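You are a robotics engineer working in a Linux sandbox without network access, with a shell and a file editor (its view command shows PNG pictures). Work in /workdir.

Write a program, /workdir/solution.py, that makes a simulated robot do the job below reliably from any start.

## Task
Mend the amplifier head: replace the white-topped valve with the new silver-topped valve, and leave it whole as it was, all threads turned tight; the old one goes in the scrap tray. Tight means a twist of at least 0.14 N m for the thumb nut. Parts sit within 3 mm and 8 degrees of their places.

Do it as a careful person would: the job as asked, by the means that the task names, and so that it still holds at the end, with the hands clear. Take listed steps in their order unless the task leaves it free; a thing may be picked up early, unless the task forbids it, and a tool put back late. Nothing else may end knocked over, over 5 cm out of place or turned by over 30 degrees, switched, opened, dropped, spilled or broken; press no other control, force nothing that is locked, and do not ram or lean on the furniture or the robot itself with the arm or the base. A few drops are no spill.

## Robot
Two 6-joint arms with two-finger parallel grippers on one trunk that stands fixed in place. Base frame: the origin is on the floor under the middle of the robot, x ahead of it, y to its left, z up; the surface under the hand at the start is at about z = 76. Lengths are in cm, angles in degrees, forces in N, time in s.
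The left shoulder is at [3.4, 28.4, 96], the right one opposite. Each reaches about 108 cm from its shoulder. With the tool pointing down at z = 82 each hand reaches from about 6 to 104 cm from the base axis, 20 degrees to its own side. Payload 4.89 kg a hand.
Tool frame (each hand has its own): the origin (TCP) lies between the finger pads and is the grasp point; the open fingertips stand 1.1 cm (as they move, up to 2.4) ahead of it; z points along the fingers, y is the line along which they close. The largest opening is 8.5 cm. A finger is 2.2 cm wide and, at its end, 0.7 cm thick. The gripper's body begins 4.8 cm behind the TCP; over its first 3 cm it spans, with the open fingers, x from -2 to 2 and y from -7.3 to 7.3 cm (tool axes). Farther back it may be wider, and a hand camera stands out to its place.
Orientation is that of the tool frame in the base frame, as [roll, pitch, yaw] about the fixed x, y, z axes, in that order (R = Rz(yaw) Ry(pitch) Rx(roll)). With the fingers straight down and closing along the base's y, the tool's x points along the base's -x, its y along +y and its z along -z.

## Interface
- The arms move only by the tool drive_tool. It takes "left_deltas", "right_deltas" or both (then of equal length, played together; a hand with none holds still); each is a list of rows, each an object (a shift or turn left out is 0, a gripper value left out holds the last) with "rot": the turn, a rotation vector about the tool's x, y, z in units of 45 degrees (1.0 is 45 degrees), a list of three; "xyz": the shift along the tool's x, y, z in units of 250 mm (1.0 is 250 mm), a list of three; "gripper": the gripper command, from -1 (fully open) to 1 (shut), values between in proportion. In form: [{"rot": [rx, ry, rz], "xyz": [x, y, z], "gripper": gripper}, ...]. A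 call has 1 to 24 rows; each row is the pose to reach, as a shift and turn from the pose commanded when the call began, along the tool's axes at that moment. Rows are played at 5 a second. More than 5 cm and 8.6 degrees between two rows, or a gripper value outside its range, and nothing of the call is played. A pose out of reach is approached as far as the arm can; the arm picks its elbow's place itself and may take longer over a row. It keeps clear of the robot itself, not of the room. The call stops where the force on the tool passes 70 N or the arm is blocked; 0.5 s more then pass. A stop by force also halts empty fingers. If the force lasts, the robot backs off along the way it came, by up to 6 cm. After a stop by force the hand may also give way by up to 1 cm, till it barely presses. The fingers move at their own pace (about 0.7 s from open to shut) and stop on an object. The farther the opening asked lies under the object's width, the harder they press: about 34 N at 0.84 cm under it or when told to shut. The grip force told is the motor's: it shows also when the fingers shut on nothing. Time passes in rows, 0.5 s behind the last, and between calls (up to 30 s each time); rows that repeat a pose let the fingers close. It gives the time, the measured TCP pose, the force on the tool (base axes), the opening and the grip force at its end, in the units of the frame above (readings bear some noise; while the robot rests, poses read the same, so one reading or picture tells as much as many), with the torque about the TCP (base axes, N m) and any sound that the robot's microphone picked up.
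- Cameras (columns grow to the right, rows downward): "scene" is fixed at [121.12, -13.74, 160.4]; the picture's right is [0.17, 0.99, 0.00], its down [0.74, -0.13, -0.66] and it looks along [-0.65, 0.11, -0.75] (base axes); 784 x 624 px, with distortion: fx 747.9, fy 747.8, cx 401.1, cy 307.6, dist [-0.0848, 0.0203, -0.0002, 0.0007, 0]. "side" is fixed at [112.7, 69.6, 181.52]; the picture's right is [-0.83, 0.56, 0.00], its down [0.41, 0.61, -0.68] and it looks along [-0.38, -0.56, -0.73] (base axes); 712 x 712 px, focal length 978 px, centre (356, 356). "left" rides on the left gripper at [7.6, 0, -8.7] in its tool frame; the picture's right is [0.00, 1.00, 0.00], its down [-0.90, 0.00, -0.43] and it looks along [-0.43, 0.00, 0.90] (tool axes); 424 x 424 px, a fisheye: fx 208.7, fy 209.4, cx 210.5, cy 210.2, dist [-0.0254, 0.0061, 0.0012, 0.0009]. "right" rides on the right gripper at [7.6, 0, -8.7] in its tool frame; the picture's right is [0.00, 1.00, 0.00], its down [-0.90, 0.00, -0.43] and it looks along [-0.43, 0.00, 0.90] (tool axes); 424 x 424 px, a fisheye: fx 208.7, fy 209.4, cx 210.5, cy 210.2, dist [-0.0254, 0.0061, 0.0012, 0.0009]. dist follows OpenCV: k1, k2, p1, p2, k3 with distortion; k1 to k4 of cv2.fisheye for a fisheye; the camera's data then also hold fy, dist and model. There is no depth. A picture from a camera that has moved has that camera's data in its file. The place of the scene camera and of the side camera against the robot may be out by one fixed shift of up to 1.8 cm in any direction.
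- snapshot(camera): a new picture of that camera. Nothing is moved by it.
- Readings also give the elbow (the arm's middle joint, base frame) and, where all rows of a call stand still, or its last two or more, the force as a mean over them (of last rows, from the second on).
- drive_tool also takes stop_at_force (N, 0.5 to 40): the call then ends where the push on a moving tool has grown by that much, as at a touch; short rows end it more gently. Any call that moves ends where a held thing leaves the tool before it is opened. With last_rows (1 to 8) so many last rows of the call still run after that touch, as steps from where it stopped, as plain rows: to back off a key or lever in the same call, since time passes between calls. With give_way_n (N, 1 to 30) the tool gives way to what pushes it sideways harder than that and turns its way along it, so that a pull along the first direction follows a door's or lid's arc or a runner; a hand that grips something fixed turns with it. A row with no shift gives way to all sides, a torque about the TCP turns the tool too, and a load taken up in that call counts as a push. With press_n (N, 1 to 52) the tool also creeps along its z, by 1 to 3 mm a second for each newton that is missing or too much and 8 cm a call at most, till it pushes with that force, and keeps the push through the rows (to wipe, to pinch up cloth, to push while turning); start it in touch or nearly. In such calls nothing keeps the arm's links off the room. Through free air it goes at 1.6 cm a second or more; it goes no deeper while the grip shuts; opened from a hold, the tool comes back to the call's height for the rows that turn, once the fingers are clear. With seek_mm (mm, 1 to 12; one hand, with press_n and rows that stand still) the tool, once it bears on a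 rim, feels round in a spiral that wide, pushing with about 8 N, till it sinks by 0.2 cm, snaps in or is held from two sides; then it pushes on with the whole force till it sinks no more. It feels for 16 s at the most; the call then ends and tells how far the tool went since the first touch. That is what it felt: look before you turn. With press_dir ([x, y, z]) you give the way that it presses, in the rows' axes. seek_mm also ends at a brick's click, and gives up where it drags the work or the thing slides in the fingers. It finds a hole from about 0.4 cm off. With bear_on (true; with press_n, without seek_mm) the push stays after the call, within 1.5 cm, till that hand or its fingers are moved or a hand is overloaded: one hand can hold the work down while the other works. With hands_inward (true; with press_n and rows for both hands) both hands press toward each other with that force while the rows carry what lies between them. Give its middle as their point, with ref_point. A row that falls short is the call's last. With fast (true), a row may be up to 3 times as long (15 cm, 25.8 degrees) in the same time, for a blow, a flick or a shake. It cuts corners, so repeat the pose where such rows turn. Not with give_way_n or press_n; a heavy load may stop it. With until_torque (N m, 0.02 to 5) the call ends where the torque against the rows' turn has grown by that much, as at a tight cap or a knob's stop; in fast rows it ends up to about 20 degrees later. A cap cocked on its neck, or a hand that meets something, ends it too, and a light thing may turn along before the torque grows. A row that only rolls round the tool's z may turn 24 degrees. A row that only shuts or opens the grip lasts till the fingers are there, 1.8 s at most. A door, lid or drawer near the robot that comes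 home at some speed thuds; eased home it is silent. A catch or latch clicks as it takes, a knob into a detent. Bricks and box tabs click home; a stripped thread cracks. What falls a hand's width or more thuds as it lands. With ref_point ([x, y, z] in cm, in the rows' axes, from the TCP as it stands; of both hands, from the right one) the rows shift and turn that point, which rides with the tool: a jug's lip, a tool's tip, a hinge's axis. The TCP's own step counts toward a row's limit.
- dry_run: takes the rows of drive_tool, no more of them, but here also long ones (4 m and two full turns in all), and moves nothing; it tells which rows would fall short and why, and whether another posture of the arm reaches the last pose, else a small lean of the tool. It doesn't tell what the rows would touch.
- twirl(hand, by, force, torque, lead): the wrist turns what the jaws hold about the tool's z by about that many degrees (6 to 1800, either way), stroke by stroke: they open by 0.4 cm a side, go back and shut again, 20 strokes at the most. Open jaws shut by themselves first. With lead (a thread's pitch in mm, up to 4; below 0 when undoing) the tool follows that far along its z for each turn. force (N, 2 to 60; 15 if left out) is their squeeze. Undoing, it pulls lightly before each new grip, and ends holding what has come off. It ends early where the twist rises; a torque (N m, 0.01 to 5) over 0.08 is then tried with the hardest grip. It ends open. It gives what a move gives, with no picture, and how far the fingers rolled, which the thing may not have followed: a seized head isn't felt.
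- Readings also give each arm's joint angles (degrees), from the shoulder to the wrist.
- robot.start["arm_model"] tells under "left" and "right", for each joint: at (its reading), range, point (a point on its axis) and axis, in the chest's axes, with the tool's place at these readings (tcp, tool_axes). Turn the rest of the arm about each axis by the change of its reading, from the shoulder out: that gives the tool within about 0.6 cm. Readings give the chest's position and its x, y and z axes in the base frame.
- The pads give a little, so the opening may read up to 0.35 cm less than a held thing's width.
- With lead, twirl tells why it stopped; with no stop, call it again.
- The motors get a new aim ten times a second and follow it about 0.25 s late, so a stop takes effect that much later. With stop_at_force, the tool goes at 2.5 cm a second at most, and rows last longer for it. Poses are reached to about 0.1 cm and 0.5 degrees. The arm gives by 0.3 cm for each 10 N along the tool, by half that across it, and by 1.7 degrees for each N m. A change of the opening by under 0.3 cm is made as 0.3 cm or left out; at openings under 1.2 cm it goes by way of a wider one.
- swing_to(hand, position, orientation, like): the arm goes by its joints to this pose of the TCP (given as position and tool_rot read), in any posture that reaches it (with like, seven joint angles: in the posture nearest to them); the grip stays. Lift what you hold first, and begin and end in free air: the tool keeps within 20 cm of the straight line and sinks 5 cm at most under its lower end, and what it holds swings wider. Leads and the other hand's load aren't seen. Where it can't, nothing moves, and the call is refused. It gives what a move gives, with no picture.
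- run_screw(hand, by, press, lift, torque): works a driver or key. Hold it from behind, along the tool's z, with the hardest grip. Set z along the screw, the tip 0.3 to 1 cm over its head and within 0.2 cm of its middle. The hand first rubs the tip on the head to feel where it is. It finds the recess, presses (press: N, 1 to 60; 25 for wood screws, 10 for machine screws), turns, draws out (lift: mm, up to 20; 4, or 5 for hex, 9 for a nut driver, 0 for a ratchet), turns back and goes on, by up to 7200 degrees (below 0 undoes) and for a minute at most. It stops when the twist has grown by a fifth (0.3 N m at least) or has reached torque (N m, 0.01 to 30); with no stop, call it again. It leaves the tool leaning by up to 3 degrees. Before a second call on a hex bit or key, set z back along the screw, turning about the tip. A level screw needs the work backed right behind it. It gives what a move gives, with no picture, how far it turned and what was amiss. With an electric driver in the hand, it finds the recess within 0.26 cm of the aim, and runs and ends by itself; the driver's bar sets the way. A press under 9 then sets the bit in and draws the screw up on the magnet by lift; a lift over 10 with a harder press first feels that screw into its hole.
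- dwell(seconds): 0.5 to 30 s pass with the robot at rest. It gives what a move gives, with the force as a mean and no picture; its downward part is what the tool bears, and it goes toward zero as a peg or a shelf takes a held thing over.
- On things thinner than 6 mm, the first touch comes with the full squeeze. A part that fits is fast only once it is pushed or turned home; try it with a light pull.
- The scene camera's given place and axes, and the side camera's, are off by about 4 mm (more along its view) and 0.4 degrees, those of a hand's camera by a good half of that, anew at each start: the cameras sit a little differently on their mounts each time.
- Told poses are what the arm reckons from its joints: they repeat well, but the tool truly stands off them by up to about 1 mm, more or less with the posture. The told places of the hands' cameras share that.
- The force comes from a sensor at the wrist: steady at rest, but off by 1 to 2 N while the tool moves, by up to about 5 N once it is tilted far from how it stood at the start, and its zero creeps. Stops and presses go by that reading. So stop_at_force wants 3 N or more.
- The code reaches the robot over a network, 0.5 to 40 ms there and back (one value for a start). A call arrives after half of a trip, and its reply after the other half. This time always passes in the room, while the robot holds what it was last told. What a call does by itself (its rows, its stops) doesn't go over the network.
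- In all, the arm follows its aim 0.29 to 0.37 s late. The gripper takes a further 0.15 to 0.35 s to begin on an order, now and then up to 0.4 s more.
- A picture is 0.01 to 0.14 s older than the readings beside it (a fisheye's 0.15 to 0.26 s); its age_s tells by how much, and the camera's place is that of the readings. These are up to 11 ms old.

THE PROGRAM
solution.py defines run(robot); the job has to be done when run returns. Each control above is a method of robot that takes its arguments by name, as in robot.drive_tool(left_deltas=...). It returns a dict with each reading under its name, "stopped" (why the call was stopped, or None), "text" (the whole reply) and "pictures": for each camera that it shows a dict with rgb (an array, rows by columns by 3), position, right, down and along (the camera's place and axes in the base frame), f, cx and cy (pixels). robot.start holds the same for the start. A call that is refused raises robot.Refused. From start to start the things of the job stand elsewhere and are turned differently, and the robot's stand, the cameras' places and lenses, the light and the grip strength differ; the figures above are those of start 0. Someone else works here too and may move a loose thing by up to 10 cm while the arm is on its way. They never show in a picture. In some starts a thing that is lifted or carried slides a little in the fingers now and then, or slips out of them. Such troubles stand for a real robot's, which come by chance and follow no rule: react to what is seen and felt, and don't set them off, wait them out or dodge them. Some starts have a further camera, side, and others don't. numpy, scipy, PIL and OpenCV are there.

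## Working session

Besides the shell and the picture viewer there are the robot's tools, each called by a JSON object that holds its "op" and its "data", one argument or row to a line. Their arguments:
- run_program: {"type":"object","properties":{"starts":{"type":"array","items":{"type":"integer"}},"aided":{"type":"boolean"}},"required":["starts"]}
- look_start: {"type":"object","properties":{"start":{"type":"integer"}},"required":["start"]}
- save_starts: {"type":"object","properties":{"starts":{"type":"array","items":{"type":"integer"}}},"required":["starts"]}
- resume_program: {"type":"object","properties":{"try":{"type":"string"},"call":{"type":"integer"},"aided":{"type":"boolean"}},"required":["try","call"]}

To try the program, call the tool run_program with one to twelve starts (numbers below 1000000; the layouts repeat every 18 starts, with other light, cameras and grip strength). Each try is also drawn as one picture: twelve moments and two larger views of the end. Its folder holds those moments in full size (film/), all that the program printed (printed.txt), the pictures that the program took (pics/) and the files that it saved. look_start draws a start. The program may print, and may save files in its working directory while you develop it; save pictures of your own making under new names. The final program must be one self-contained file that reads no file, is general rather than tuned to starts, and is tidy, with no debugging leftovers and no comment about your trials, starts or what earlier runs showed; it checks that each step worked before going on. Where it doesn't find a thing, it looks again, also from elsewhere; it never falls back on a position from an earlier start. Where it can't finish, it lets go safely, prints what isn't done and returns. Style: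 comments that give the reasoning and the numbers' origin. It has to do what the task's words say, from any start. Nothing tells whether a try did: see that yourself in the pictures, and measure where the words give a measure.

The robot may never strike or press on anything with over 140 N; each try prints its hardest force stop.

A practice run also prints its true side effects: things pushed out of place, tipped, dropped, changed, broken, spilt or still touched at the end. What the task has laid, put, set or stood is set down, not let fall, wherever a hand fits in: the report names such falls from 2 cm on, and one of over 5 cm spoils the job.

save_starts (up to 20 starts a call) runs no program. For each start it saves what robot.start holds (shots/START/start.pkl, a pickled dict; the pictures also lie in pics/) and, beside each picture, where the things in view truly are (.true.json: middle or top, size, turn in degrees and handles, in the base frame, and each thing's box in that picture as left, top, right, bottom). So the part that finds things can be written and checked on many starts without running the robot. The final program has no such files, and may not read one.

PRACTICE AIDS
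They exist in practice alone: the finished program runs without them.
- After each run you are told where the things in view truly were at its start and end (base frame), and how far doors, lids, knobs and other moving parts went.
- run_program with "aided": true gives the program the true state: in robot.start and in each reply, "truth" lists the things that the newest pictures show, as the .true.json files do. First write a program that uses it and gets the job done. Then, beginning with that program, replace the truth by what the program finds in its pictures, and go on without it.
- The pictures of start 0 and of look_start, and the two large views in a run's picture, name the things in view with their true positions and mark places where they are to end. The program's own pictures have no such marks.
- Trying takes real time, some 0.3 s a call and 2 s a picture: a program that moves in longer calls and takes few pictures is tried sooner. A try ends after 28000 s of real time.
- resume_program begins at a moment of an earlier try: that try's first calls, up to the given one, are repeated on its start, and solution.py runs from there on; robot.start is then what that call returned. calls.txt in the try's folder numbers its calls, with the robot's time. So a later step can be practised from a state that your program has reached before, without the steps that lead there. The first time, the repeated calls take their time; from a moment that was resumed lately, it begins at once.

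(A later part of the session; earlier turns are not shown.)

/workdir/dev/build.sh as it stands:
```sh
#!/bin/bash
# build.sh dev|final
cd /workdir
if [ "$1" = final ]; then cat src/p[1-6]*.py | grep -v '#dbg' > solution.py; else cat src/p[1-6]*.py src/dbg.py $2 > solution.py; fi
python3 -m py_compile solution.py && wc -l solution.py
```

```bash
cd /workdir; cat src/p6_job.py src/dbg.py; cat dev/lg
```

```text
# ------------------------------------------------------------------------------------------ job

NUT_GRIP = 2.55           # the TCP over a gripped nut's foot
LEAD_IN = 0.57            # a loose nut sinks so far onto its stud before the thread takes it
ON_TIPS = 0.7             # the cage's lid meets the studs' tips about 1.3 cm over its seat
TIGHT = 0.22              # N m; half as much again as the task's 0.14
HOME = 29.0               # N; the task's firmest push fits take 30
LAYING_LEAN = 60.0        # the most that the hand can lean and stay clear of the bench


class Job(Handling):

    def __init__(self, robot):
        super().__init__(robot)
        self.nut_height = {}      # by hand: how the tight nut and the seated cage felt at first
        self.cage_height = {}
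        self.socket_end = None    # the end of the amp (-1 or 1) whose valve is to be swapped

    def feel_height(self, hand, z, opening, yaw=0.0):
        """Rest the fingertips, one each side of the hand's stud, on what is near height z; returns the TCP's height."""
        pose = hand.unwound(Pose(at_height(hand.stud, z + fingertip(opening)), yaw))
        self.use(hand).travel(pose.shifted(UP * 2.0), opening, height=self.low_road(hand, pose))
        hand.open(opening)
        if not hand.feel(pose.shifted(-UP * 0.8), step=0.15):
            return -np.inf
        hand.press(4)
        return hand.place[2]

    @staticmethod
    def low_road(hand, pose):
        """The height for the way to a pose: no need to go up if the hand is over it already."""
        return TRAVEL_HEIGHT if gap(hand.pose.place, pose.place) > 1 else pose.place[2] + 2.0

    # ---- the nuts

    def spin(self, hand, strokes, way):
        """Run a loose nut along its thread in long light strokes; way is 1 to undo and -1 to do up.

        The light grip slips before it could strain the thread. It ends early where the nut resists.
        """
        arm = hand.wrist(hand.pose)[0]
        for _ in range(strokes):
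            start = Pose(at_height(hand.stud, hand.pose.place[2]), arm - 150 * way)
            hand.open(3.2)
            hand.move(replace(start, yaw=hand.pose.yaw))
            hand.follow(hand.line(hand.pose, start, 1.0, roll_step=22))
            hand.play([start] * 2, 2 * NUT_RADIUS - 0.3)
            end = replace(start, yaw=arm + 150 * way).shifted(UP * way * THREAD_PITCH_MM / 10 * 300 / 360)
            stopped = hand.follow(hand.line(start, end, 1.0, roll_step=22), until_torque=0.08)
            if stopped and 'left the tool' not in stopped:       # so light a grip can pass for none
                break

    def grip_nut_at(self, hand, foot):
        """Bring the open fingers round the nut on the hand's stud, whose foot is at this height."""
        pose = Pose(at_height(hand.stud, foot + NUT_GRIP), hand.pose.yaw)
        hand.open(3.6)
        hand.move(pose.shifted(UP * 0.5))
        hand.true_up()
        hand.move(pose)

    def nut_off(self, hand):
        self.nut_height[hand] = self.feel_height(hand, NUT_TOP, 1.3)
        dbg('nut felt', self.nut_height[hand]) #dbg
        if self.nut_height[hand] == -np.inf:
            raise Trouble(f'the {hand.name} nut is not felt where it was seen')
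        hand.move(hand.pose.shifted(UP * 1.0))
        self.grip_nut_at(hand, CAGE_TOP)
        hand.twirl(-120)
        self.spin(hand, 6, 1)             # five turns of the six that it takes; twirl feels the end
        self.take_nut_off(hand)

    def take_nut_off(self, hand):
        """Undo the nut between the fingers and lay it on the transformer beside it, a short way from its stud."""
        if not any('come off' in hand.twirl(-900)[0] for _ in range(4)):
            raise Trouble(f'the {hand.name} nut does not come off')
        name, transformer = f'{hand.name} nut', self.things[f'{hand.name} transformer']
        shelf = Thing(NUT, at_height(transformer.place, transformer.top), self.amp.yaw)

        def goal(hold):
            return self.in_place_of(hold, shelf)

        hold = Hold(hand, name, Thing(NUT, hand.place - UP * NUT_GRIP), replace(hand.pose, lean=0.0), 2 * NUT_RADIUS)
        try:
            hand.grasp(hold.width)
            if not (move := self.plan([hold], goal)):
                raise Trouble(f'there is no way to put the {name} down')
            self.shift(*move)
        except Lost:
            dbg('again', name) #dbg
            self.forget(name)
            self.bring(name, goal, self.set_down, [0])

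    def nut_on(self, hand):
        on_tip = Thing(NUT, at_height(hand.stud, STUD_TOP))
        self.bring(f'{hand.name} nut', lambda hold: self.in_place_of(hold, on_tip) if hold.hand is hand else [],
                   self.screw_down, [0])

    def screw_down(self, hold, on_tip):
        hand = hold.hand
        hand.true_up()
        hand.feel(on_tip.shifted(-UP * 1.2), step=0.15)
        dbg('nut touch', hand.place - on_tip.place) #dbg
        if hand.place[2] > on_tip.place[2] - LEAD_IN + 0.2:
            hand.press(6, seek_mm=4)
            dbg('nut seek', hand.place - on_tip.place) #dbg
        if hand.place[2] < on_tip.place[2] - LEAD_IN - 0.4:      # it has dropped right down to the cage
            self.set_aside(replace(hold, thing=replace(hold.thing, shape=NUT_UPSIDE_DOWN)))
            raise Again('the nut is upside down, and the thread does not take it')
        self.grip_nut_at(hand, STUD_TOP - LEAD_IN)
        hand.twirl(280, torque=TIGHT)
        if hand.width < hold.width:
            raise Lost('the nut has not stayed on its stud')
        self.spin(hand, 5, -1)
        # It is tight when a fresh stroke meets the torque at once, and straight when it is as low as it was.
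        tight = any('torque' in why and rolled < 30 for why, rolled in (hand.twirl(900, torque=TIGHT) for _ in range(6)))
        hand.open(3.6)
        hand.move(hand.pose.shifted(UP * 2.5))
        high = self.feel_height(hand, NUT_TOP, 1.3) - self.nut_height[hand]
        dbg('nut done', tight, high) #dbg
        hand.move(hand.pose.shifted(UP * 1.0))
        if high == -np.inf:
            raise Lost('the nut has not stayed on its stud')
        if not tight or high > 0.15:
            self.grip_nut_at(hand, CAGE_TOP + high)
            self.take_nut_off(hand)
            raise Again('the nut did not run down its thread')
        self.things[hold.name] = Thing(NUT, hand.stud)

    # ---- the cage

    def feel_cage(self, hand):
        return self.feel_height(hand, CAGE_TOP, 3.0, self.amp.yaw)

    def cage_off(self):
        for hand in self.hands:
            self.cage_height[hand] = self.feel_cage(hand)
        dbg('cage felt', list(self.cage_height.values())) #dbg
        self.things['old valve'], self.things['kept valve'] = (self.socket(self.right, end) for end in (-1, 1))
        self.park_cage()

    def park_cage(self):
        behind = self.amp.point([0, -11, 0])
        roomy = self.plan(self.holds('cage', self.things['cage'], LEANS), self.on_bench(behind))
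        self.bring('cage', self.on_bench(behind, cramped=not roomy), self.set_down)

    def cage_on(self):
        self.bring('cage', lambda hold: self.in_place_of(hold, self.cage_seat(hold.hand)), self.seat_cage,
                   prepare=self.keep_valves_home)

    def seat_cage(self, hold, seat):
        hand = hold.hand
        if not hand.feel(seat.shifted(UP * 3.0), step=0.5):
            hand.true_up()
            hand.feel(seat.shifted(-UP * 0.8), step=0.15)
            dbg('cage touch', hand.place - seat.place) #dbg
            if hand.place[2] > seat.place[2] + ON_TIPS:
                hand.press(10, seek_mm=5)
                dbg('cage seek', hand.place - seat.place) #dbg
        if hand.place[2] > seat.place[2] + ON_TIPS:
            self.set_aside(hold)
            raise Again('the cage does not go down over the valves and the studs')
        hand.release(hold.opening)
        self.things['cage'] = self.cage_seat(hand)
        dbg_truth('cage', self.things['cage'], hand) #dbg
        if not any(all([self.cage_is_down(other) for other in self.hands]) for _ in range(3)):
            raise Lost('the cage does not sit down')
        if self.valve_popped():
            raise Lost('a valve has come loose under the cage')

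    def cage_is_down(self, hand):
        """Whether the cage is down at this hand's stud. If it rides on the stud's shoulder, rub it about."""
        high = self.feel_cage(hand) - self.cage_height[hand]
        dbg('cage end', hand.name, high) #dbg
        if 0.1 < high < ON_TIPS:
            star = [hand.pose.shifted(0.3 * heading(155 * k)) for k in range(7) for _ in range(3)]
            hand.press(5, star + [hand.pose] * 3)
            dbg('rubbed', hand.place[2] - self.cage_height[hand]) #dbg
        return abs(high) <= 0.1

    # ---- the swap

    def socket(self, hand, end):
        """A valve seated at one end of the amp, as a hand reckons it."""
        seat = self.cage_seat(hand)
        return replace(seat, shape=STANDING_VALVE, place=seat.point([end * SOCKET_OFFSET, 0, VALVE_TOP - VALVE_LENGTH - DECK_TOP]))

    def find_white_top(self):
        hand = self.nearer_hand(self.amp.place)
        for yaw in (0, 30, -30):
            view = self.look_at(self.amp.place, yaw, TRAVEL_HEIGHT)
            white = {end: whiteness(view, self.socket(hand, end)) for end in (-1, 1)}
            dbg('white', white) #dbg
            if max(white.values()) > 2 * min(white.values()):
                return max(white, key=white.get)
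        raise Trouble('neither valve shows a white top')

    def old_valve_out(self):
        self.socket_end = self.find_white_top()
        hand = self.nearer_hand(self.find('tray').place)
        self.things['old valve'], self.things['kept valve'] = (self.socket(hand, end * self.socket_end) for end in (1, -1))
        # Taken with the hand leaning back, it lies nearly flat once the hand leans forward.
        self.bring('old valve', self.into_tray, self.lay_in_tray, sorted(LEANS))

    def into_tray(self, hold):
        tipped = LAYING_LEAN - hold.pose.lean if hold.thing.shape is STANDING_VALVE else 0.0
        spot = at_height(self.things['tray'].place, TRAY_FLOOR)
        return self.roomiest(hold, [hold.onto(spot, turned, tipped) for turned in range(0, 360, 15)])

    def lay_in_tray(self, hold, pose):
        tray = self.things['tray']
        seen = fit([hold.hand.look()], tray, is_yellow, self.screens('tray', TABLE), 12.0)
        dbg('tray from the hand', tray.place, seen.place, seen.yaw, seen.score) #dbg
        if seen.score > 0.8 * KINDS['tray'].least[TRAY] and gap(seen.place, tray.place) > 2.0:      # it has been moved
            self.things['tray'] = seen
            pose = next(iter(self.into_tray(hold)), pose)
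            self.carry(hold, pose)
        self.set_down(hold, pose)
        self.things.pop('old valve', None)
        view = self.look_at(self.things['tray'].place)
        dbg_truth('old valve', tray) #dbg
        if filled_area(view, self.things['tray']) < 8.0:     # a valve covers 20 cm2, but its glass mirrors the tray
            raise Lost('the old valve is not in the tray')

    def socket_of(self, name, hand):
        return self.socket(hand, self.socket_end if name == 'new valve' else -self.socket_end)

    def valve_in(self, name):
        self.bring(name, lambda hold: self.in_place_of(hold, self.socket_of(name, hold.hand)), self.push_home)

    def push_home(self, hold, seat):
        hand = hold.hand
        hand.move(seat.shifted(UP * 3.0))
        hand.true_up()
        snaps = hand.heard.count('snap')
        hand.feel(seat.shifted(-UP * 0.8), step=0.15)
        dbg('valve touch', hand.place - seat.place) #dbg
        for _ in range(2):
            if hand.place[2] > seat.place[2] + 0.5:  # its pins are on the socket's rim
                hand.press(10, seek_mm=5)
                dbg('valve seek', hand.place - seat.place) #dbg
            hand.press(HOME, [hand.pose] * 10)
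            dbg('valve pushed', hand.place - seat.place, hand.heard.strip()) #dbg
            if hand.heard.count('snap') > snaps:
                break
        else:
            self.set_aside(hold)
            raise Again('the valve does not snap in')
        hand.move(hand.pose.shifted(UP * 0.05))
        hand.release(hold.opening)
        self.things[hold.name] = self.socket_of(hold.name, hand)
        dbg_truth('new valve', self.things[hold.name], hand) #dbg

    def valve_popped(self):
        """A valve pops as it leaves its seat, and snaps as it goes home."""
        return sum(hand.heard.count('pop') - hand.heard.count('snap') for hand in self.hands) > 0

    def keep_valves_home(self):
        """A knock has loosened a valve, but which? Press on each with the shut fingertips."""
        if not self.valve_popped():
            return
        if self.things['cage'].place[2] > TABLE + 1.0:
            self.park_cage()
        hand = self.nearer_hand(self.amp.place)
        for name in ('new valve', 'kept valve'):
            top = Pose(at_height(self.socket_of(name, hand).place, VALVE_TOP + fingertip(0)))
            self.use(hand).travel(top.shifted(UP * 2.5), 0.0)
            if hand.feel(top.shifted(-UP * 0.6)):
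                hand.press(HOME, [hand.pose] * 10)
                dbg('valve pressed', name, hand.place - top.place, hand.heard.strip()) #dbg
                hand.move(top.shifted(UP * 2.5))
            else:
                self.forget(name)
                self.valve_in(name)
        self.right.heard = self.left.heard = ''

    # ---- all of it

    def steps(self):
        return [('find the amplifier', self.survey),
                ('find the new valve', lambda: self.find('new valve')),
                ('undo the left nut', lambda: self.nut_off(self.left)),
                ('undo the right nut', lambda: self.nut_off(self.right)),
                ('take the cage off', self.cage_off),
                ('put the old valve in the scrap tray', self.old_valve_out),
                ('push the new valve home', lambda: self.valve_in('new valve')),
                ('put the cage on', self.cage_on),
                ('tighten the left nut', lambda: self.nut_on(self.left)),
                ('tighten the right nut', lambda: self.nut_on(self.right))]

    def stand_back(self):
        """Clear the hands. One that cannot set its load down stays where it is rather than drop it."""
        for hand in self.hands:
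            with contextlib.suppress(Trouble, hand.robot.Refused):
                hand.let_go()
                hand.travel(hand.rest)


def run(robot):
    dbg_start(robot) #dbg
    job = Job(robot)
    steps = job.steps()
    try:
        while steps:
            dbg('STEP', steps[0][0]) #dbg
            steps[0][1]()
            del steps[0]
        print('Done: the new valve is home, the old one is in the tray, and both nuts are tight.')
    except (Trouble, robot.Refused) as trouble:
        dbg_fail() #dbg
        print(f'Stopped because {trouble}. Not done: {"; ".join(words for words, _ in steps)}.')
    except Exception: dbg_fail(); print('BUG') #dbg
    job.stand_back()
    dbg_end(job) #dbg

import time, traceback, pickle
np.set_printoptions(precision=2, suppress=True, linewidth=250, legacy='1.25')
_D = {'t': 0.0, 'n': 0, 'truth': [], 'log': None}
def _f(x):
    if isinstance(x, (float, np.floating)): return f'{x:.2f}'
    if isinstance(x, (list, tuple)): return '(' + ' '.join(_f(y) for y in x) + ')'
    if isinstance(x, dict): return ' '.join(f'{k}={_f(v)}' for k, v in x.items())
    return str(x)
def dbg(*a, mark='*'):
    if _D['log'] is None: _D['log'] = open('log.txt', 'w')
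    _D['log'].write(f"{mark}{_D['n']} [{_D['t']:.0f}] " + ' '.join(_f(x) for x in a) + '\n'); _D['log'].flush()
def dbg_start(robot):
    _D['robot'] = robot; _D['t0'] = time.time()
    for name in ('drive_tool', 'snapshot', 'twirl', 'dwell', 'dry_run'):
        def wrapped(_g=getattr(robot, name), _name=name, **kw):
            r = _g(**kw); _D['n'] += 1
            _D['t'] = r.get('time_s', _D['t'])
            if _name == 'dry_run': _D['dry'] = r['text'][:200]
            if _name == 'snapshot':
                _D['truth'] = r.get('truth', []); dbg('snap', kw['camera'], mark=' ')
            return r
        setattr(robot, name, wrapped)
def dbg_call(h, poses, opening, options):
    r = h.reply
    extra = {k: v for k, v in r.items() if k not in ('text', 'truth', 'pictures', 'time_s', 'stopped') and not k.startswith(('left_', 'right_', 'chest')) and 'allow a turn' not in k}
    goal = '' if poses is None else f'{len(poses)}x {poses[-1].place} {poses[-1].yaw:.0f} {poses[-1].lean:.0f} err {h.place - poses[-1].place}'
    dbg(h.name[0], goal or h.place, f'o={opening} w={h.width} gf={r[h.name + "_grasp_force"]} f={r[h.name + "_contact_force"]} m={r[h.name + "_moment"][2]}', {k: v for k, v in options.items() if k != 'press_dir'}, extra, r['stopped'] or '', mark='!' if extra.get('heard') or (r['stopped'] and 'stop_at_force' not in options) or poses is None else ' ')
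def dbg_truth(name, thing, hand=None):
    if hand is not None: hand.robot.snapshot(camera=hand.name)
    key = _key(name)
    t = [t for t in _D['truth'] if t['name'].startswith(key)]
    if hand is None and t: t = [min(t, key=lambda t: gap(t['centre'], thing.place))]
    dbg('  truth', name, thing.place, thing.yaw, [(np.array(x['centre']), x['yaw'], x['tilt']) for x in t])
def dbg_fail(): dbg(traceback.format_exc()[-1200:])
def dbg_end(job):
    dbg('END real', time.time() - _D['t0'])
def dbg_held(hold, tag):
    h = hold.hand
    if 'truth' not in _D['robot'].start: return
    _D['robot'].snapshot(camera=h.name)
    p = hold.load(h.pose); mid = (p.min(axis=0) + p.max(axis=0)) / 2
    t = [t for t in _D['truth'] if 'centre' in t and gap(t['centre'], mid) < 12 and t['name'].startswith(_key(hold.name))]
    if not t: return dbg('   held', tag, 'none', mark='+')
    t = min(t, key=lambda t: np.linalg.norm(np.array(t['centre']) - mid))
    dbg('   held', tag, t['name'][:8], (np.array(t['centre']) - mid), f"w={h.width} yaw {t['yaw']:.0f} tilt {t['tilt']} hand {h.pose.yaw:.0f} {h.pose.lean:.0f}", mark='+')
def _key(name): return {'new valve': 'silver', 'old valve': 'white', 'cage': 'valve cage', 'tray': 'scrap tray', 'holder': 'valve holder'}.get(name, 'thumb nut')
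def dbg_shape(t): return ([k for k, v in globals().items() if v is t.shape] + ['T' + k for k, v in TRANSFORMERS.items() if v is t.shape])[0]
def dbg_map(s):
    im = np.dstack([s.bare * 200] * 3).astype(np.uint8)
    im[..., 2] = np.maximum(im[..., 2], s.bench.cover([p for t in s.things.values() for p in t.parts()]) * 255)
    cv2.imwrite('map.png', cv2.resize(im[::-1, ::-1], None, fx=2, fy=2, interpolation=cv2.INTER_NEAREST))
    pickle.dump({'bare': s.bare, 'things': {k: (dbg_shape(t), t.place, t.yaw) for k, t in s.things.items()}, 'hands': [(h.mount, h.studs) for h in s.hands]}, open('state.pkl', 'wb'))
def dbg_lost(h):
    dbg('LOST', h.name, h.place, h.width)
    if 'truth' not in _D['robot'].start: return
    _D['robot'].dwell(seconds=2); _D['robot'].snapshot(camera='scene')
    dbg('  all', [(t['name'][:8], np.array(t['centre']), t['yaw'], t['tilt']) for t in _D['truth'] if t['name'].startswith(('silver', 'white', 'valve c', 'thumb'))])
#!/bin/bash
grep '^[*!+]' runs/$1/log.txt | grep -v "whiteness" | cut -c1-${2:-230}
```

```bash
cd /workdir; dev/build.sh dev; ls runs | tail -5
```

```text
1652 solution.py
030_start5
030_start9
031_start21
032_start19
033_start19
```

{"op": "run_program", "data": {
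  "starts": [36,38,39,42,43,44,46,48,49,52,53,55],
  "aided": true
}}

```text
start 36: the program ran to its end; ended at 1669 s after 770 calls; force stops 0; side effects: none; picture: runs/034_start36/film.png
truly, at the start (base frame, cm): valve cage middle [73.5, 0.0, 85.0], turned -90.0 degrees; silver-topped valve middle [73.5, 2.2, 84.2], turned -90.0 degrees; silver-topped valve middle [75.7, 27.7, 77.5], turned -65.0 degrees; thumb nut middle [73.5, 5.4, 89.5], turned -90.0 degrees; thumb nut middle [73.5, -5.4, 89.5], turned -90.0 degrees; white-topped valve middle [73.5, -2.2, 84.2], turned -90.0 degrees; scrap top [73.6, -27.0, 76.4], turned -98.0 degrees; valve holder middle [74.7, 22.4, 77.0], turned -80.0 degrees; amp head middle [72.8, 0.0, 83.1], turned -90.0 degrees
truly, at the end (base frame, cm): valve cage middle [73.5, 0.0, 85.0], turned -91.0 degrees; silver-topped valve middle [73.5, 2.2, 84.2], turned -90.0 degrees; silver-topped valve middle [73.5, -2.2, 84.2], turned -125.0 degrees; thumb nut middle [73.5, 5.4, 89.5], turned -141.0 degrees; thumb nut middle [73.5, -5.4, 89.5], turned 83.0 degrees; white-topped valve middle [74.2, -27.4, 78.0], turned -6.0 degrees; scrap top [73.6, -27.0, 76.4], turned -98.0 degrees
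truly, parts that move: amp tone knob turns from 0 (shut) to 300 (open) degrees: 150 at the start, 150 to 150 on the way, 150 at the end; polisher switch turns from -24 (shut) to 24 (open) degrees: -24 at the start, -24 to -24 on the way, -24 at the end
Done: the new valve is home, the old one is in the tray, and both nuts are tight.

start 38: the program ran to its end; ended at 1025 s after 433 calls; force stops 0; side effects: none; picture: runs/034_start38/film.png
truly, at the start (base frame, cm): valve cage middle [78.5, -5.0, 85.0], turned -90.0 degrees; silver-topped valve middle [78.5, -2.8, 84.2], turned -90.0 degrees; silver-topped valve middle [73.7, 17.5, 77.5], turned -52.0 degrees; thumb nut middle [78.5, 0.4, 89.5], turned -90.0 degrees; thumb nut middle [78.5, -10.4, 89.5], turned -90.0 degrees; white-topped valve middle [78.5, -7.2, 84.2], turned -90.0 degrees; scrap top [79.1, -32.6, 76.4], turned -128.0 degrees; scrap tray middle [79.1, -32.6, 77.4], turned -128.0 degrees; amp head middle [77.8, -5.0, 83.1], turned -90.0 degrees; valve holder middle [67.4, 20.8, 77.0], turned -76.0 degrees
truly, at the end (base frame, cm): valve cage middle [78.4, -5.0, 85.0], turned -90.0 degrees; silver-topped valve middle [78.5, -2.8, 84.2], turned -90.0 degrees; silver-topped valve middle [78.5, -7.2, 84.2], turned -80.0 degrees; thumb nut middle [78.5, 0.4, 89.5], turned -141.0 degrees; thumb nut middle [78.5, -10.4, 89.5], turned 158.0 degrees; white-topped valve middle [78.9, -33.0, 78.0], turned -151.0 degrees; scrap top [79.1, -32.6, 76.4], turned -128.0 degrees
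Done: the new valve is home, the old one is in the tray, and both nuts are tight.

start 39: the program ran to its end; ended at 1100 s after 446 calls; force stops 0; side effects: none; picture: runs/034_start39/film.png
truly, at the start (base frame, cm): valve cage middle [68.5, -5.0, 85.0], turned -90.0 degrees; silver-topped valve middle [68.5, -2.8, 84.2], turned -90.0 degrees; silver-topped valve middle [69.5, 27.1, 77.6], turned 137.0 degrees; thumb nut middle [68.5, 0.4, 89.5], turned -90.0 degrees; thumb nut middle [68.5, -10.4, 89.5], turned -90.0 degrees; white-topped valve middle [68.5, -7.2, 84.2], turned -90.0 degrees; scrap top [71.0, -32.5, 76.4], turned -73.0 degrees; scrap tray middle [71.0, -32.5, 77.4], turned -73.0 degrees; amp head middle [67.8, -5.0, 83.1], turned -90.0 degrees; valve holder middle [69.0, 18.5, 77.0], turned -90.0 degrees; cross screwdriver middle [85.0, -31.0, 77.5], turned -82.0 degrees
truly, at the end (base frame, cm): valve cage middle [68.5, -5.1, 85.0], turned -90.0 degrees; silver-topped valve middle [68.5, -2.8, 84.2], turned -90.0 degrees; silver-topped valve middle [68.5, -7.2, 84.2], turned -2.0 degrees; thumb nut middle [68.5, 0.4, 89.5], turned -72.0 degrees; thumb nut middle [68.5, -10.4, 89.5], turned -65.0 degrees; white-topped valve middle [71.0, -32.9, 78.0], turned -151.0 degrees; scrap top [71.0, -32.5, 76.4], turned -73.0 degrees; scrap tray middle [71.0, -32.5, 77.4], turned -73.0 degrees
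Done: the new valve is home, the old one is in the tray, and both nuts are tight.

start 42: the program ran to its end; ended at 1066 s after 444 calls; force stops 0; side effects: none; picture: runs/034_start42/film.png
truly, at the start (base frame, cm): valve cage middle [63.5, 0.0, 85.0], turned -90.0 degrees; silver-topped valve middle [63.5, 2.2, 84.2], turned -90.0 degrees; silver-topped valve middle [70.0, 29.0, 77.6], turned -145.0 degrees; thumb nut middle [63.5, 5.4, 89.5], turned -90.0 degrees; thumb nut middle [63.5, -5.4, 89.5], turned -90.0 degrees; white-topped valve middle [63.5, -2.2, 84.2], turned -90.0 degrees; scrap top [55.8, -26.4, 76.4], turned -74.0 degrees; scrap tray middle [55.8, -26.4, 77.4], turned -74.0 degrees; cross screwdriver middle [80.0, -26.0, 77.5], turned -82.0 degrees; valve holder middle [64.0, 23.5, 77.0], turned -90.0 degrees; flat screwdriver middle [85.5, -26.0, 77.5], turned -86.0 degrees; amp head middle [62.8, 0.0, 83.1], turned -90.0 degrees
truly, at the end (base frame, cm): valve cage middle [63.5, 0.0, 85.0], turned -90.0 degrees; silver-topped valve middle [63.5, 2.2, 84.2], turned -90.0 degrees; silver-topped valve middle [63.5, -2.2, 84.2], turned 172.0 degrees; thumb nut middle [63.5, 5.4, 89.5], turned -62.0 degrees; thumb nut middle [63.5, -5.4, 89.5], turned -95.0 degrees; white-topped valve middle [56.3, -26.8, 78.0], turned 8.0 degrees; scrap top [55.8, -26.4, 76.4], turned -74.0 degrees; scrap tray middle [55.8, -26.4, 77.4], turned -74.0 degrees; valve holder middle [64.0, 23.5, 77.0], turned -90.0 degrees
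Done: the new valve is home, the old one is in the tray, and both nuts are tight.

start 43: the program ran to its end; ended at 1001 s after 429 calls; force stops 0; side effects: none; picture: runs/034_start43/film.png
truly, at the start (base frame, cm): valve cage middle [63.5, 0.0, 85.0], turned -90.0 degrees; silver-topped valve middle [63.5, 2.2, 84.2], turned -90.0 degrees; silver-topped valve middle [53.4, 23.0, 77.5], turned 172.0 degrees; thumb nut middle [63.5, 5.4, 89.5], turned -90.0 degrees; thumb nut middle [63.5, -5.4, 89.5], turned -90.0 degrees; white-topped valve middle [63.5, -2.2, 84.2], turned -90.0 degrees; scrap top [69.6, -28.9, 76.4], turned -87.0 degrees; scrap tray middle [69.6, -28.9, 77.4], turned -87.0 degrees; valve holder middle [59.8, 26.5, 77.0], turned -95.0 degrees; amp head middle [62.8, 0.0, 83.1], turned -90.0 degrees; cross screwdriver middle [80.0, -26.0, 77.5], turned -82.0 degrees; flat screwdriver middle [85.5, -26.0, 77.5], turned -86.0 degrees
truly, at the end (base frame, cm): valve cage middle [63.5, -0.1, 85.0], turned -89.0 degrees; silver-topped valve middle [63.5, 2.2, 84.2], turned -90.0 degrees; silver-topped valve middle [63.5, -2.2, 84.2], turned 34.0 degrees; thumb nut middle [63.5, 5.4, 89.5], turned -50.0 degrees; thumb nut middle [63.5, -5.4, 89.5], turned 170.0 degrees; white-topped valve middle [69.6, -29.5, 78.0], turned -40.0 degrees; scrap top [69.6, -28.9, 76.4], turned -87.0 degrees; valve holder middle [59.9, 26.5, 77.0], turned -95.0 degrees; scrap tray middle [69.6, -28.9, 77.4], turned -87.0 degrees
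Done: the new valve is home, the old one is in the tray, and both nuts are tight.

start 44: the program ran to its end; ended at 1014 s after 431 calls; force stops 0; side effects: none; picture: runs/034_start44/film.png
truly, at the start (base frame, cm): valve cage middle [78.5, -5.0, 85.0], turned -90.0 degrees; silver-topped valve middle [78.5, -2.8, 84.2], turned -90.0 degrees; silver-topped valve middle [70.6, 14.4, 77.6], turned 157.0 degrees; thumb nut middle [78.5, 0.4, 89.5], turned -90.0 degrees; thumb nut middle [78.5, -10.4, 89.5], turned -90.0 degrees; white-topped valve middle [78.5, -7.2, 84.2], turned -90.0 degrees; scrap top [77.0, -31.3, 76.4], turned -71.0 degrees; scrap tray middle [77.0, -31.3, 77.4], turned -71.0 degrees; valve holder middle [79.0, 18.5, 77.0], turned -90.0 degrees; amp head middle [77.8, -5.0, 83.1], turned -90.0 degrees
truly, at the end (base frame, cm): valve cage middle [78.5, -5.1, 85.0], turned -90.0 degrees; silver-topped valve middle [78.5, -2.8, 84.2], turned -90.0 degrees; silver-topped valve middle [78.5, -7.2, 84.2], turned -38.0 degrees; thumb nut middle [78.5, 0.4, 89.5], turned -69.0 degrees; thumb nut middle [78.5, -10.4, 89.5], turned -124.0 degrees; white-topped valve middle [77.3, -31.7, 78.0], turned -11.0 degrees; scrap top [77.0, -31.3, 76.4], turned -71.0 degrees
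Done: the new valve is home, the old one is in the tray, and both nuts are tight.

start 46: the program ran to its end; ended at 1135 s after 492 calls; force stops 0; side effects: none; picture: runs/034_start46/film.png
truly, at the start (base frame, cm): valve cage middle [78.5, 5.0, 85.0], turned -90.0 degrees; silver-topped valve middle [78.5, 7.2, 84.2], turned -90.0 degrees; silver-topped valve middle [80.9, 25.4, 77.5], turned -171.0 degrees; thumb nut middle [78.5, 10.4, 89.5], turned -90.0 degrees; thumb nut middle [78.5, -0.4, 89.5], turned -90.0 degrees; white-topped valve middle [78.5, 2.8, 84.2], turned -90.0 degrees; scrap top [75.5, -22.1, 76.4], turned -87.0 degrees
truly, at the end (base frame, cm): valve cage middle [78.5, 5.0, 85.0], turned -90.0 degrees; silver-topped valve middle [78.5, 7.2, 84.2], turned -90.0 degrees; silver-topped valve middle [78.5, 2.8, 84.2], turned -48.0 degrees; thumb nut middle [78.5, 10.4, 89.5], turned -49.0 degrees; thumb nut middle [78.5, -0.4, 89.5], turned 166.0 degrees; white-topped valve middle [75.7, -22.3, 78.0], turned -63.0 degrees; scrap top [75.5, -22.1, 76.4], turned -87.0 degrees
Done: the new valve is home, the old one is in the tray, and both nuts are tight.

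start 48: the program ran to its end; ended at 1041 s after 437 calls; force stops 0; side effects: none; picture: runs/034_start48/film.png
truly, at the start (base frame, cm): valve cage middle [68.5, 10.0, 85.0], turned -90.0 degrees; silver-topped valve middle [68.5, 12.2, 84.2], turned -90.0 degrees; silver-topped valve middle [70.5, 42.0, 77.6], turned 136.0 degrees; thumb nut middle [68.5, 15.4, 89.5], turned -90.0 degrees; thumb nut middle [68.5, 4.6, 89.5], turned -90.0 degrees; white-topped valve middle [68.5, 7.8, 84.2], turned -90.0 degrees; scrap top [62.7, -17.8, 76.4], turned -62.0 degrees; scrap tray middle [62.7, -17.8, 77.4], turned -62.0 degrees; amp head middle [67.8, 10.0, 83.1], turned -90.0 degrees; cross screwdriver middle [85.0, -16.0, 77.5], turned -82.0 degrees
truly, at the end (base frame, cm): valve cage middle [68.5, 10.0, 85.0], turned -90.0 degrees; silver-topped valve middle [68.5, 12.2, 84.2], turned -90.0 degrees; silver-topped valve middle [68.5, 7.8, 84.2], turned -166.0 degrees; thumb nut middle [68.5, 15.4, 89.5], turned -138.0 degrees; thumb nut middle [68.5, 4.6, 89.5], turned -53.0 degrees; white-topped valve middle [63.5, -18.0, 78.0], turned 21.0 degrees; scrap top [62.7, -17.8, 76.4], turned -62.0 degrees; valve holder middle [69.0, 33.5, 77.0], turned -90.0 degrees
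Done: the new valve is home, the old one is in the tray, and both nuts are tight.

start 49: the program ran to its end; ended at 1023 s after 435 calls; force stops 0; side effects: none; picture: runs/034_start49/film.png
truly, at the start (base frame, cm): valve cage middle [68.5, 5.0, 85.0], turned -90.0 degrees; silver-topped valve middle [68.5, 7.2, 84.2], turned -90.0 degrees; silver-topped valve middle [64.1, 37.6, 77.6], turned 127.0 degrees; thumb nut middle [68.5, 10.4, 89.5], turned -90.0 degrees; thumb nut middle [68.5, -0.4, 89.5], turned -90.0 degrees; white-topped valve middle [68.5, 2.8, 84.2], turned -90.0 degrees; scrap top [64.7, -19.4, 76.4], turned -60.0 degrees; scrap tray middle [64.7, -19.4, 77.4], turned -60.0 degrees; valve holder middle [68.5, 28.4, 77.0], turned -85.0 degrees; amp head middle [67.8, 5.0, 83.1], turned -90.0 degrees; cross screwdriver middle [85.0, -21.0, 77.5], turned -82.0 degrees
truly, at the end (base frame, cm): valve cage middle [68.5, 5.0, 85.0], turned -90.0 degrees; silver-topped valve middle [68.5, 7.2, 84.2], turned -90.0 degrees; silver-topped valve middle [68.5, 2.8, 84.2], turned 110.0 degrees; thumb nut middle [68.5, 10.4, 89.5], turned -6.0 degrees; thumb nut middle [68.5, -0.4, 89.5], turned 117.0 degrees; white-topped valve middle [65.9, -19.5, 77.9], turned 24.0 degrees; scrap top [64.7, -19.4, 76.4], turned -60.0 degrees; valve holder middle [68.5, 28.4, 77.0], turned -85.0 degrees
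Done: the new valve is home, the old one is in the tray, and both nuts are tight.

start 52: the program ran to its end; ended at 1055 s after 463 calls; force stops 0; side effects: none; picture: runs/034_start52/film.png
truly, at the start (base frame, cm): valve cage middle [73.5, -5.0, 85.0], turned -90.0 degrees; silver-topped valve middle [73.5, -2.8, 84.2], turned -90.0 degrees; silver-topped valve middle [63.8, 13.3, 77.5], turned -135.0 degrees; thumb nut middle [73.5, 0.4, 89.5], turned -90.0 degrees; thumb nut middle [73.5, -10.4, 89.5], turned -90.0 degrees; white-topped valve middle [73.5, -7.2, 84.2], turned -90.0 degrees; scrap top [66.1, -31.6, 76.4], turned -120.0 degrees; scrap tray middle [66.1, -31.6, 77.4], turned -120.0 degrees; valve holder middle [74.0, 18.5, 77.0], turned -90.0 degrees; cross screwdriver middle [90.0, -31.0, 77.5], turned -82.0 degrees; amp head middle [72.8, -5.0, 83.1], turned -90.0 degrees
truly, at the end (base frame, cm): valve cage middle [73.5, -5.0, 85.0], turned -90.0 degrees; silver-topped valve middle [73.5, -2.8, 84.2], turned -90.0 degrees; silver-topped valve middle [73.5, -7.2, 84.2], turned 75.0 degrees; thumb nut middle [73.5, 0.4, 89.5], turned -140.0 degrees; thumb nut middle [73.5, -10.4, 89.5], turned -110.0 degrees; white-topped valve middle [66.8, -32.5, 77.9], turned -36.0 degrees; scrap top [66.1, -31.6, 76.4], turned -120.0 degrees; scrap tray middle [66.1, -31.6, 77.4], turned -120.0 degrees
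Done: the new valve is home, the old one is in the tray, and both nuts are tight.

start 53: the program ran to its end; ended at 1004 s after 432 calls; force stops 0; side effects: none; picture: runs/034_start53/film.png
truly, at the start (base frame, cm): valve cage middle [63.5, -5.0, 85.0], turned -90.0 degrees; silver-topped valve middle [63.5, -2.8, 84.2], turned -90.0 degrees; silver-topped valve middle [63.2, 25.4, 77.6], turned -51.0 degrees; thumb nut middle [63.5, 0.4, 89.5], turned -90.0 degrees; thumb nut middle [63.5, -10.4, 89.5], turned -90.0 degrees; white-topped valve middle [63.5, -7.2, 84.2], turned -90.0 degrees; scrap top [66.3, -33.7, 76.4], turned -77.0 degrees; valve holder middle [64.0, 18.5, 77.0], turned -90.0 degrees; scrap tray middle [66.3, -33.7, 77.4], turned -77.0 degrees; amp head middle [62.8, -5.0, 83.1], turned -90.0 degrees
truly, at the end (base frame, cm): valve cage middle [63.5, -5.0, 85.0], turned -91.0 degrees; silver-topped valve middle [63.5, -2.8, 84.2], turned -90.0 degrees; silver-topped valve middle [63.5, -7.2, 84.2], turned 105.0 degrees; thumb nut middle [63.5, 0.4, 89.5], turned -138.0 degrees; thumb nut middle [63.5, -10.4, 89.5], turned 145.0 degrees; white-topped valve middle [67.2, -34.2, 77.9], turned 11.0 degrees; scrap top [66.3, -33.7, 76.4], turned -77.0 degrees; scrap tray middle [66.3, -33.7, 77.4], turned -77.0 degrees
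Done: the new valve is home, the old one is in the tray, and both nuts are tight.

start 55: the program ran to its end; ended at 1023 s after 430 calls; force stops 0; side effects: none; picture: runs/034_start55/film.png
truly, at the start (base frame, cm): valve cage middle [83.5, 5.0, 85.0], turned -90.0 degrees; silver-topped valve middle [83.5, 7.2, 84.2], turned -90.0 degrees; silver-topped valve middle [70.3, 24.6, 77.6], turned -163.0 degrees; thumb nut middle [83.5, 10.4, 89.5], turned -90.0 degrees; thumb nut middle [83.5, -0.4, 89.5], turned -90.0 degrees; white-topped valve middle [83.5, 2.8, 84.2], turned -90.0 degrees; scrap top [83.7, -19.8, 76.4], turned -55.0 degrees
truly, at the end (base frame, cm): valve cage middle [83.4, 5.0, 85.0], turned -90.0 degrees; silver-topped valve middle [83.5, 7.2, 84.2], turned -90.0 degrees; silver-topped valve middle [83.5, 2.8, 84.2], turned -36.0 degrees; thumb nut middle [83.5, 10.4, 89.5], turned -61.0 degrees; thumb nut middle [83.5, -0.4, 89.5], turned -61.0 degrees; white-topped valve middle [83.0, -20.6, 77.9], turned -159.0 degrees; scrap top [83.7, -19.8, 76.4], turned -55.0 degrees
Done: the new valve is home, the old one is in the tray, and both nuts are tight.
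```

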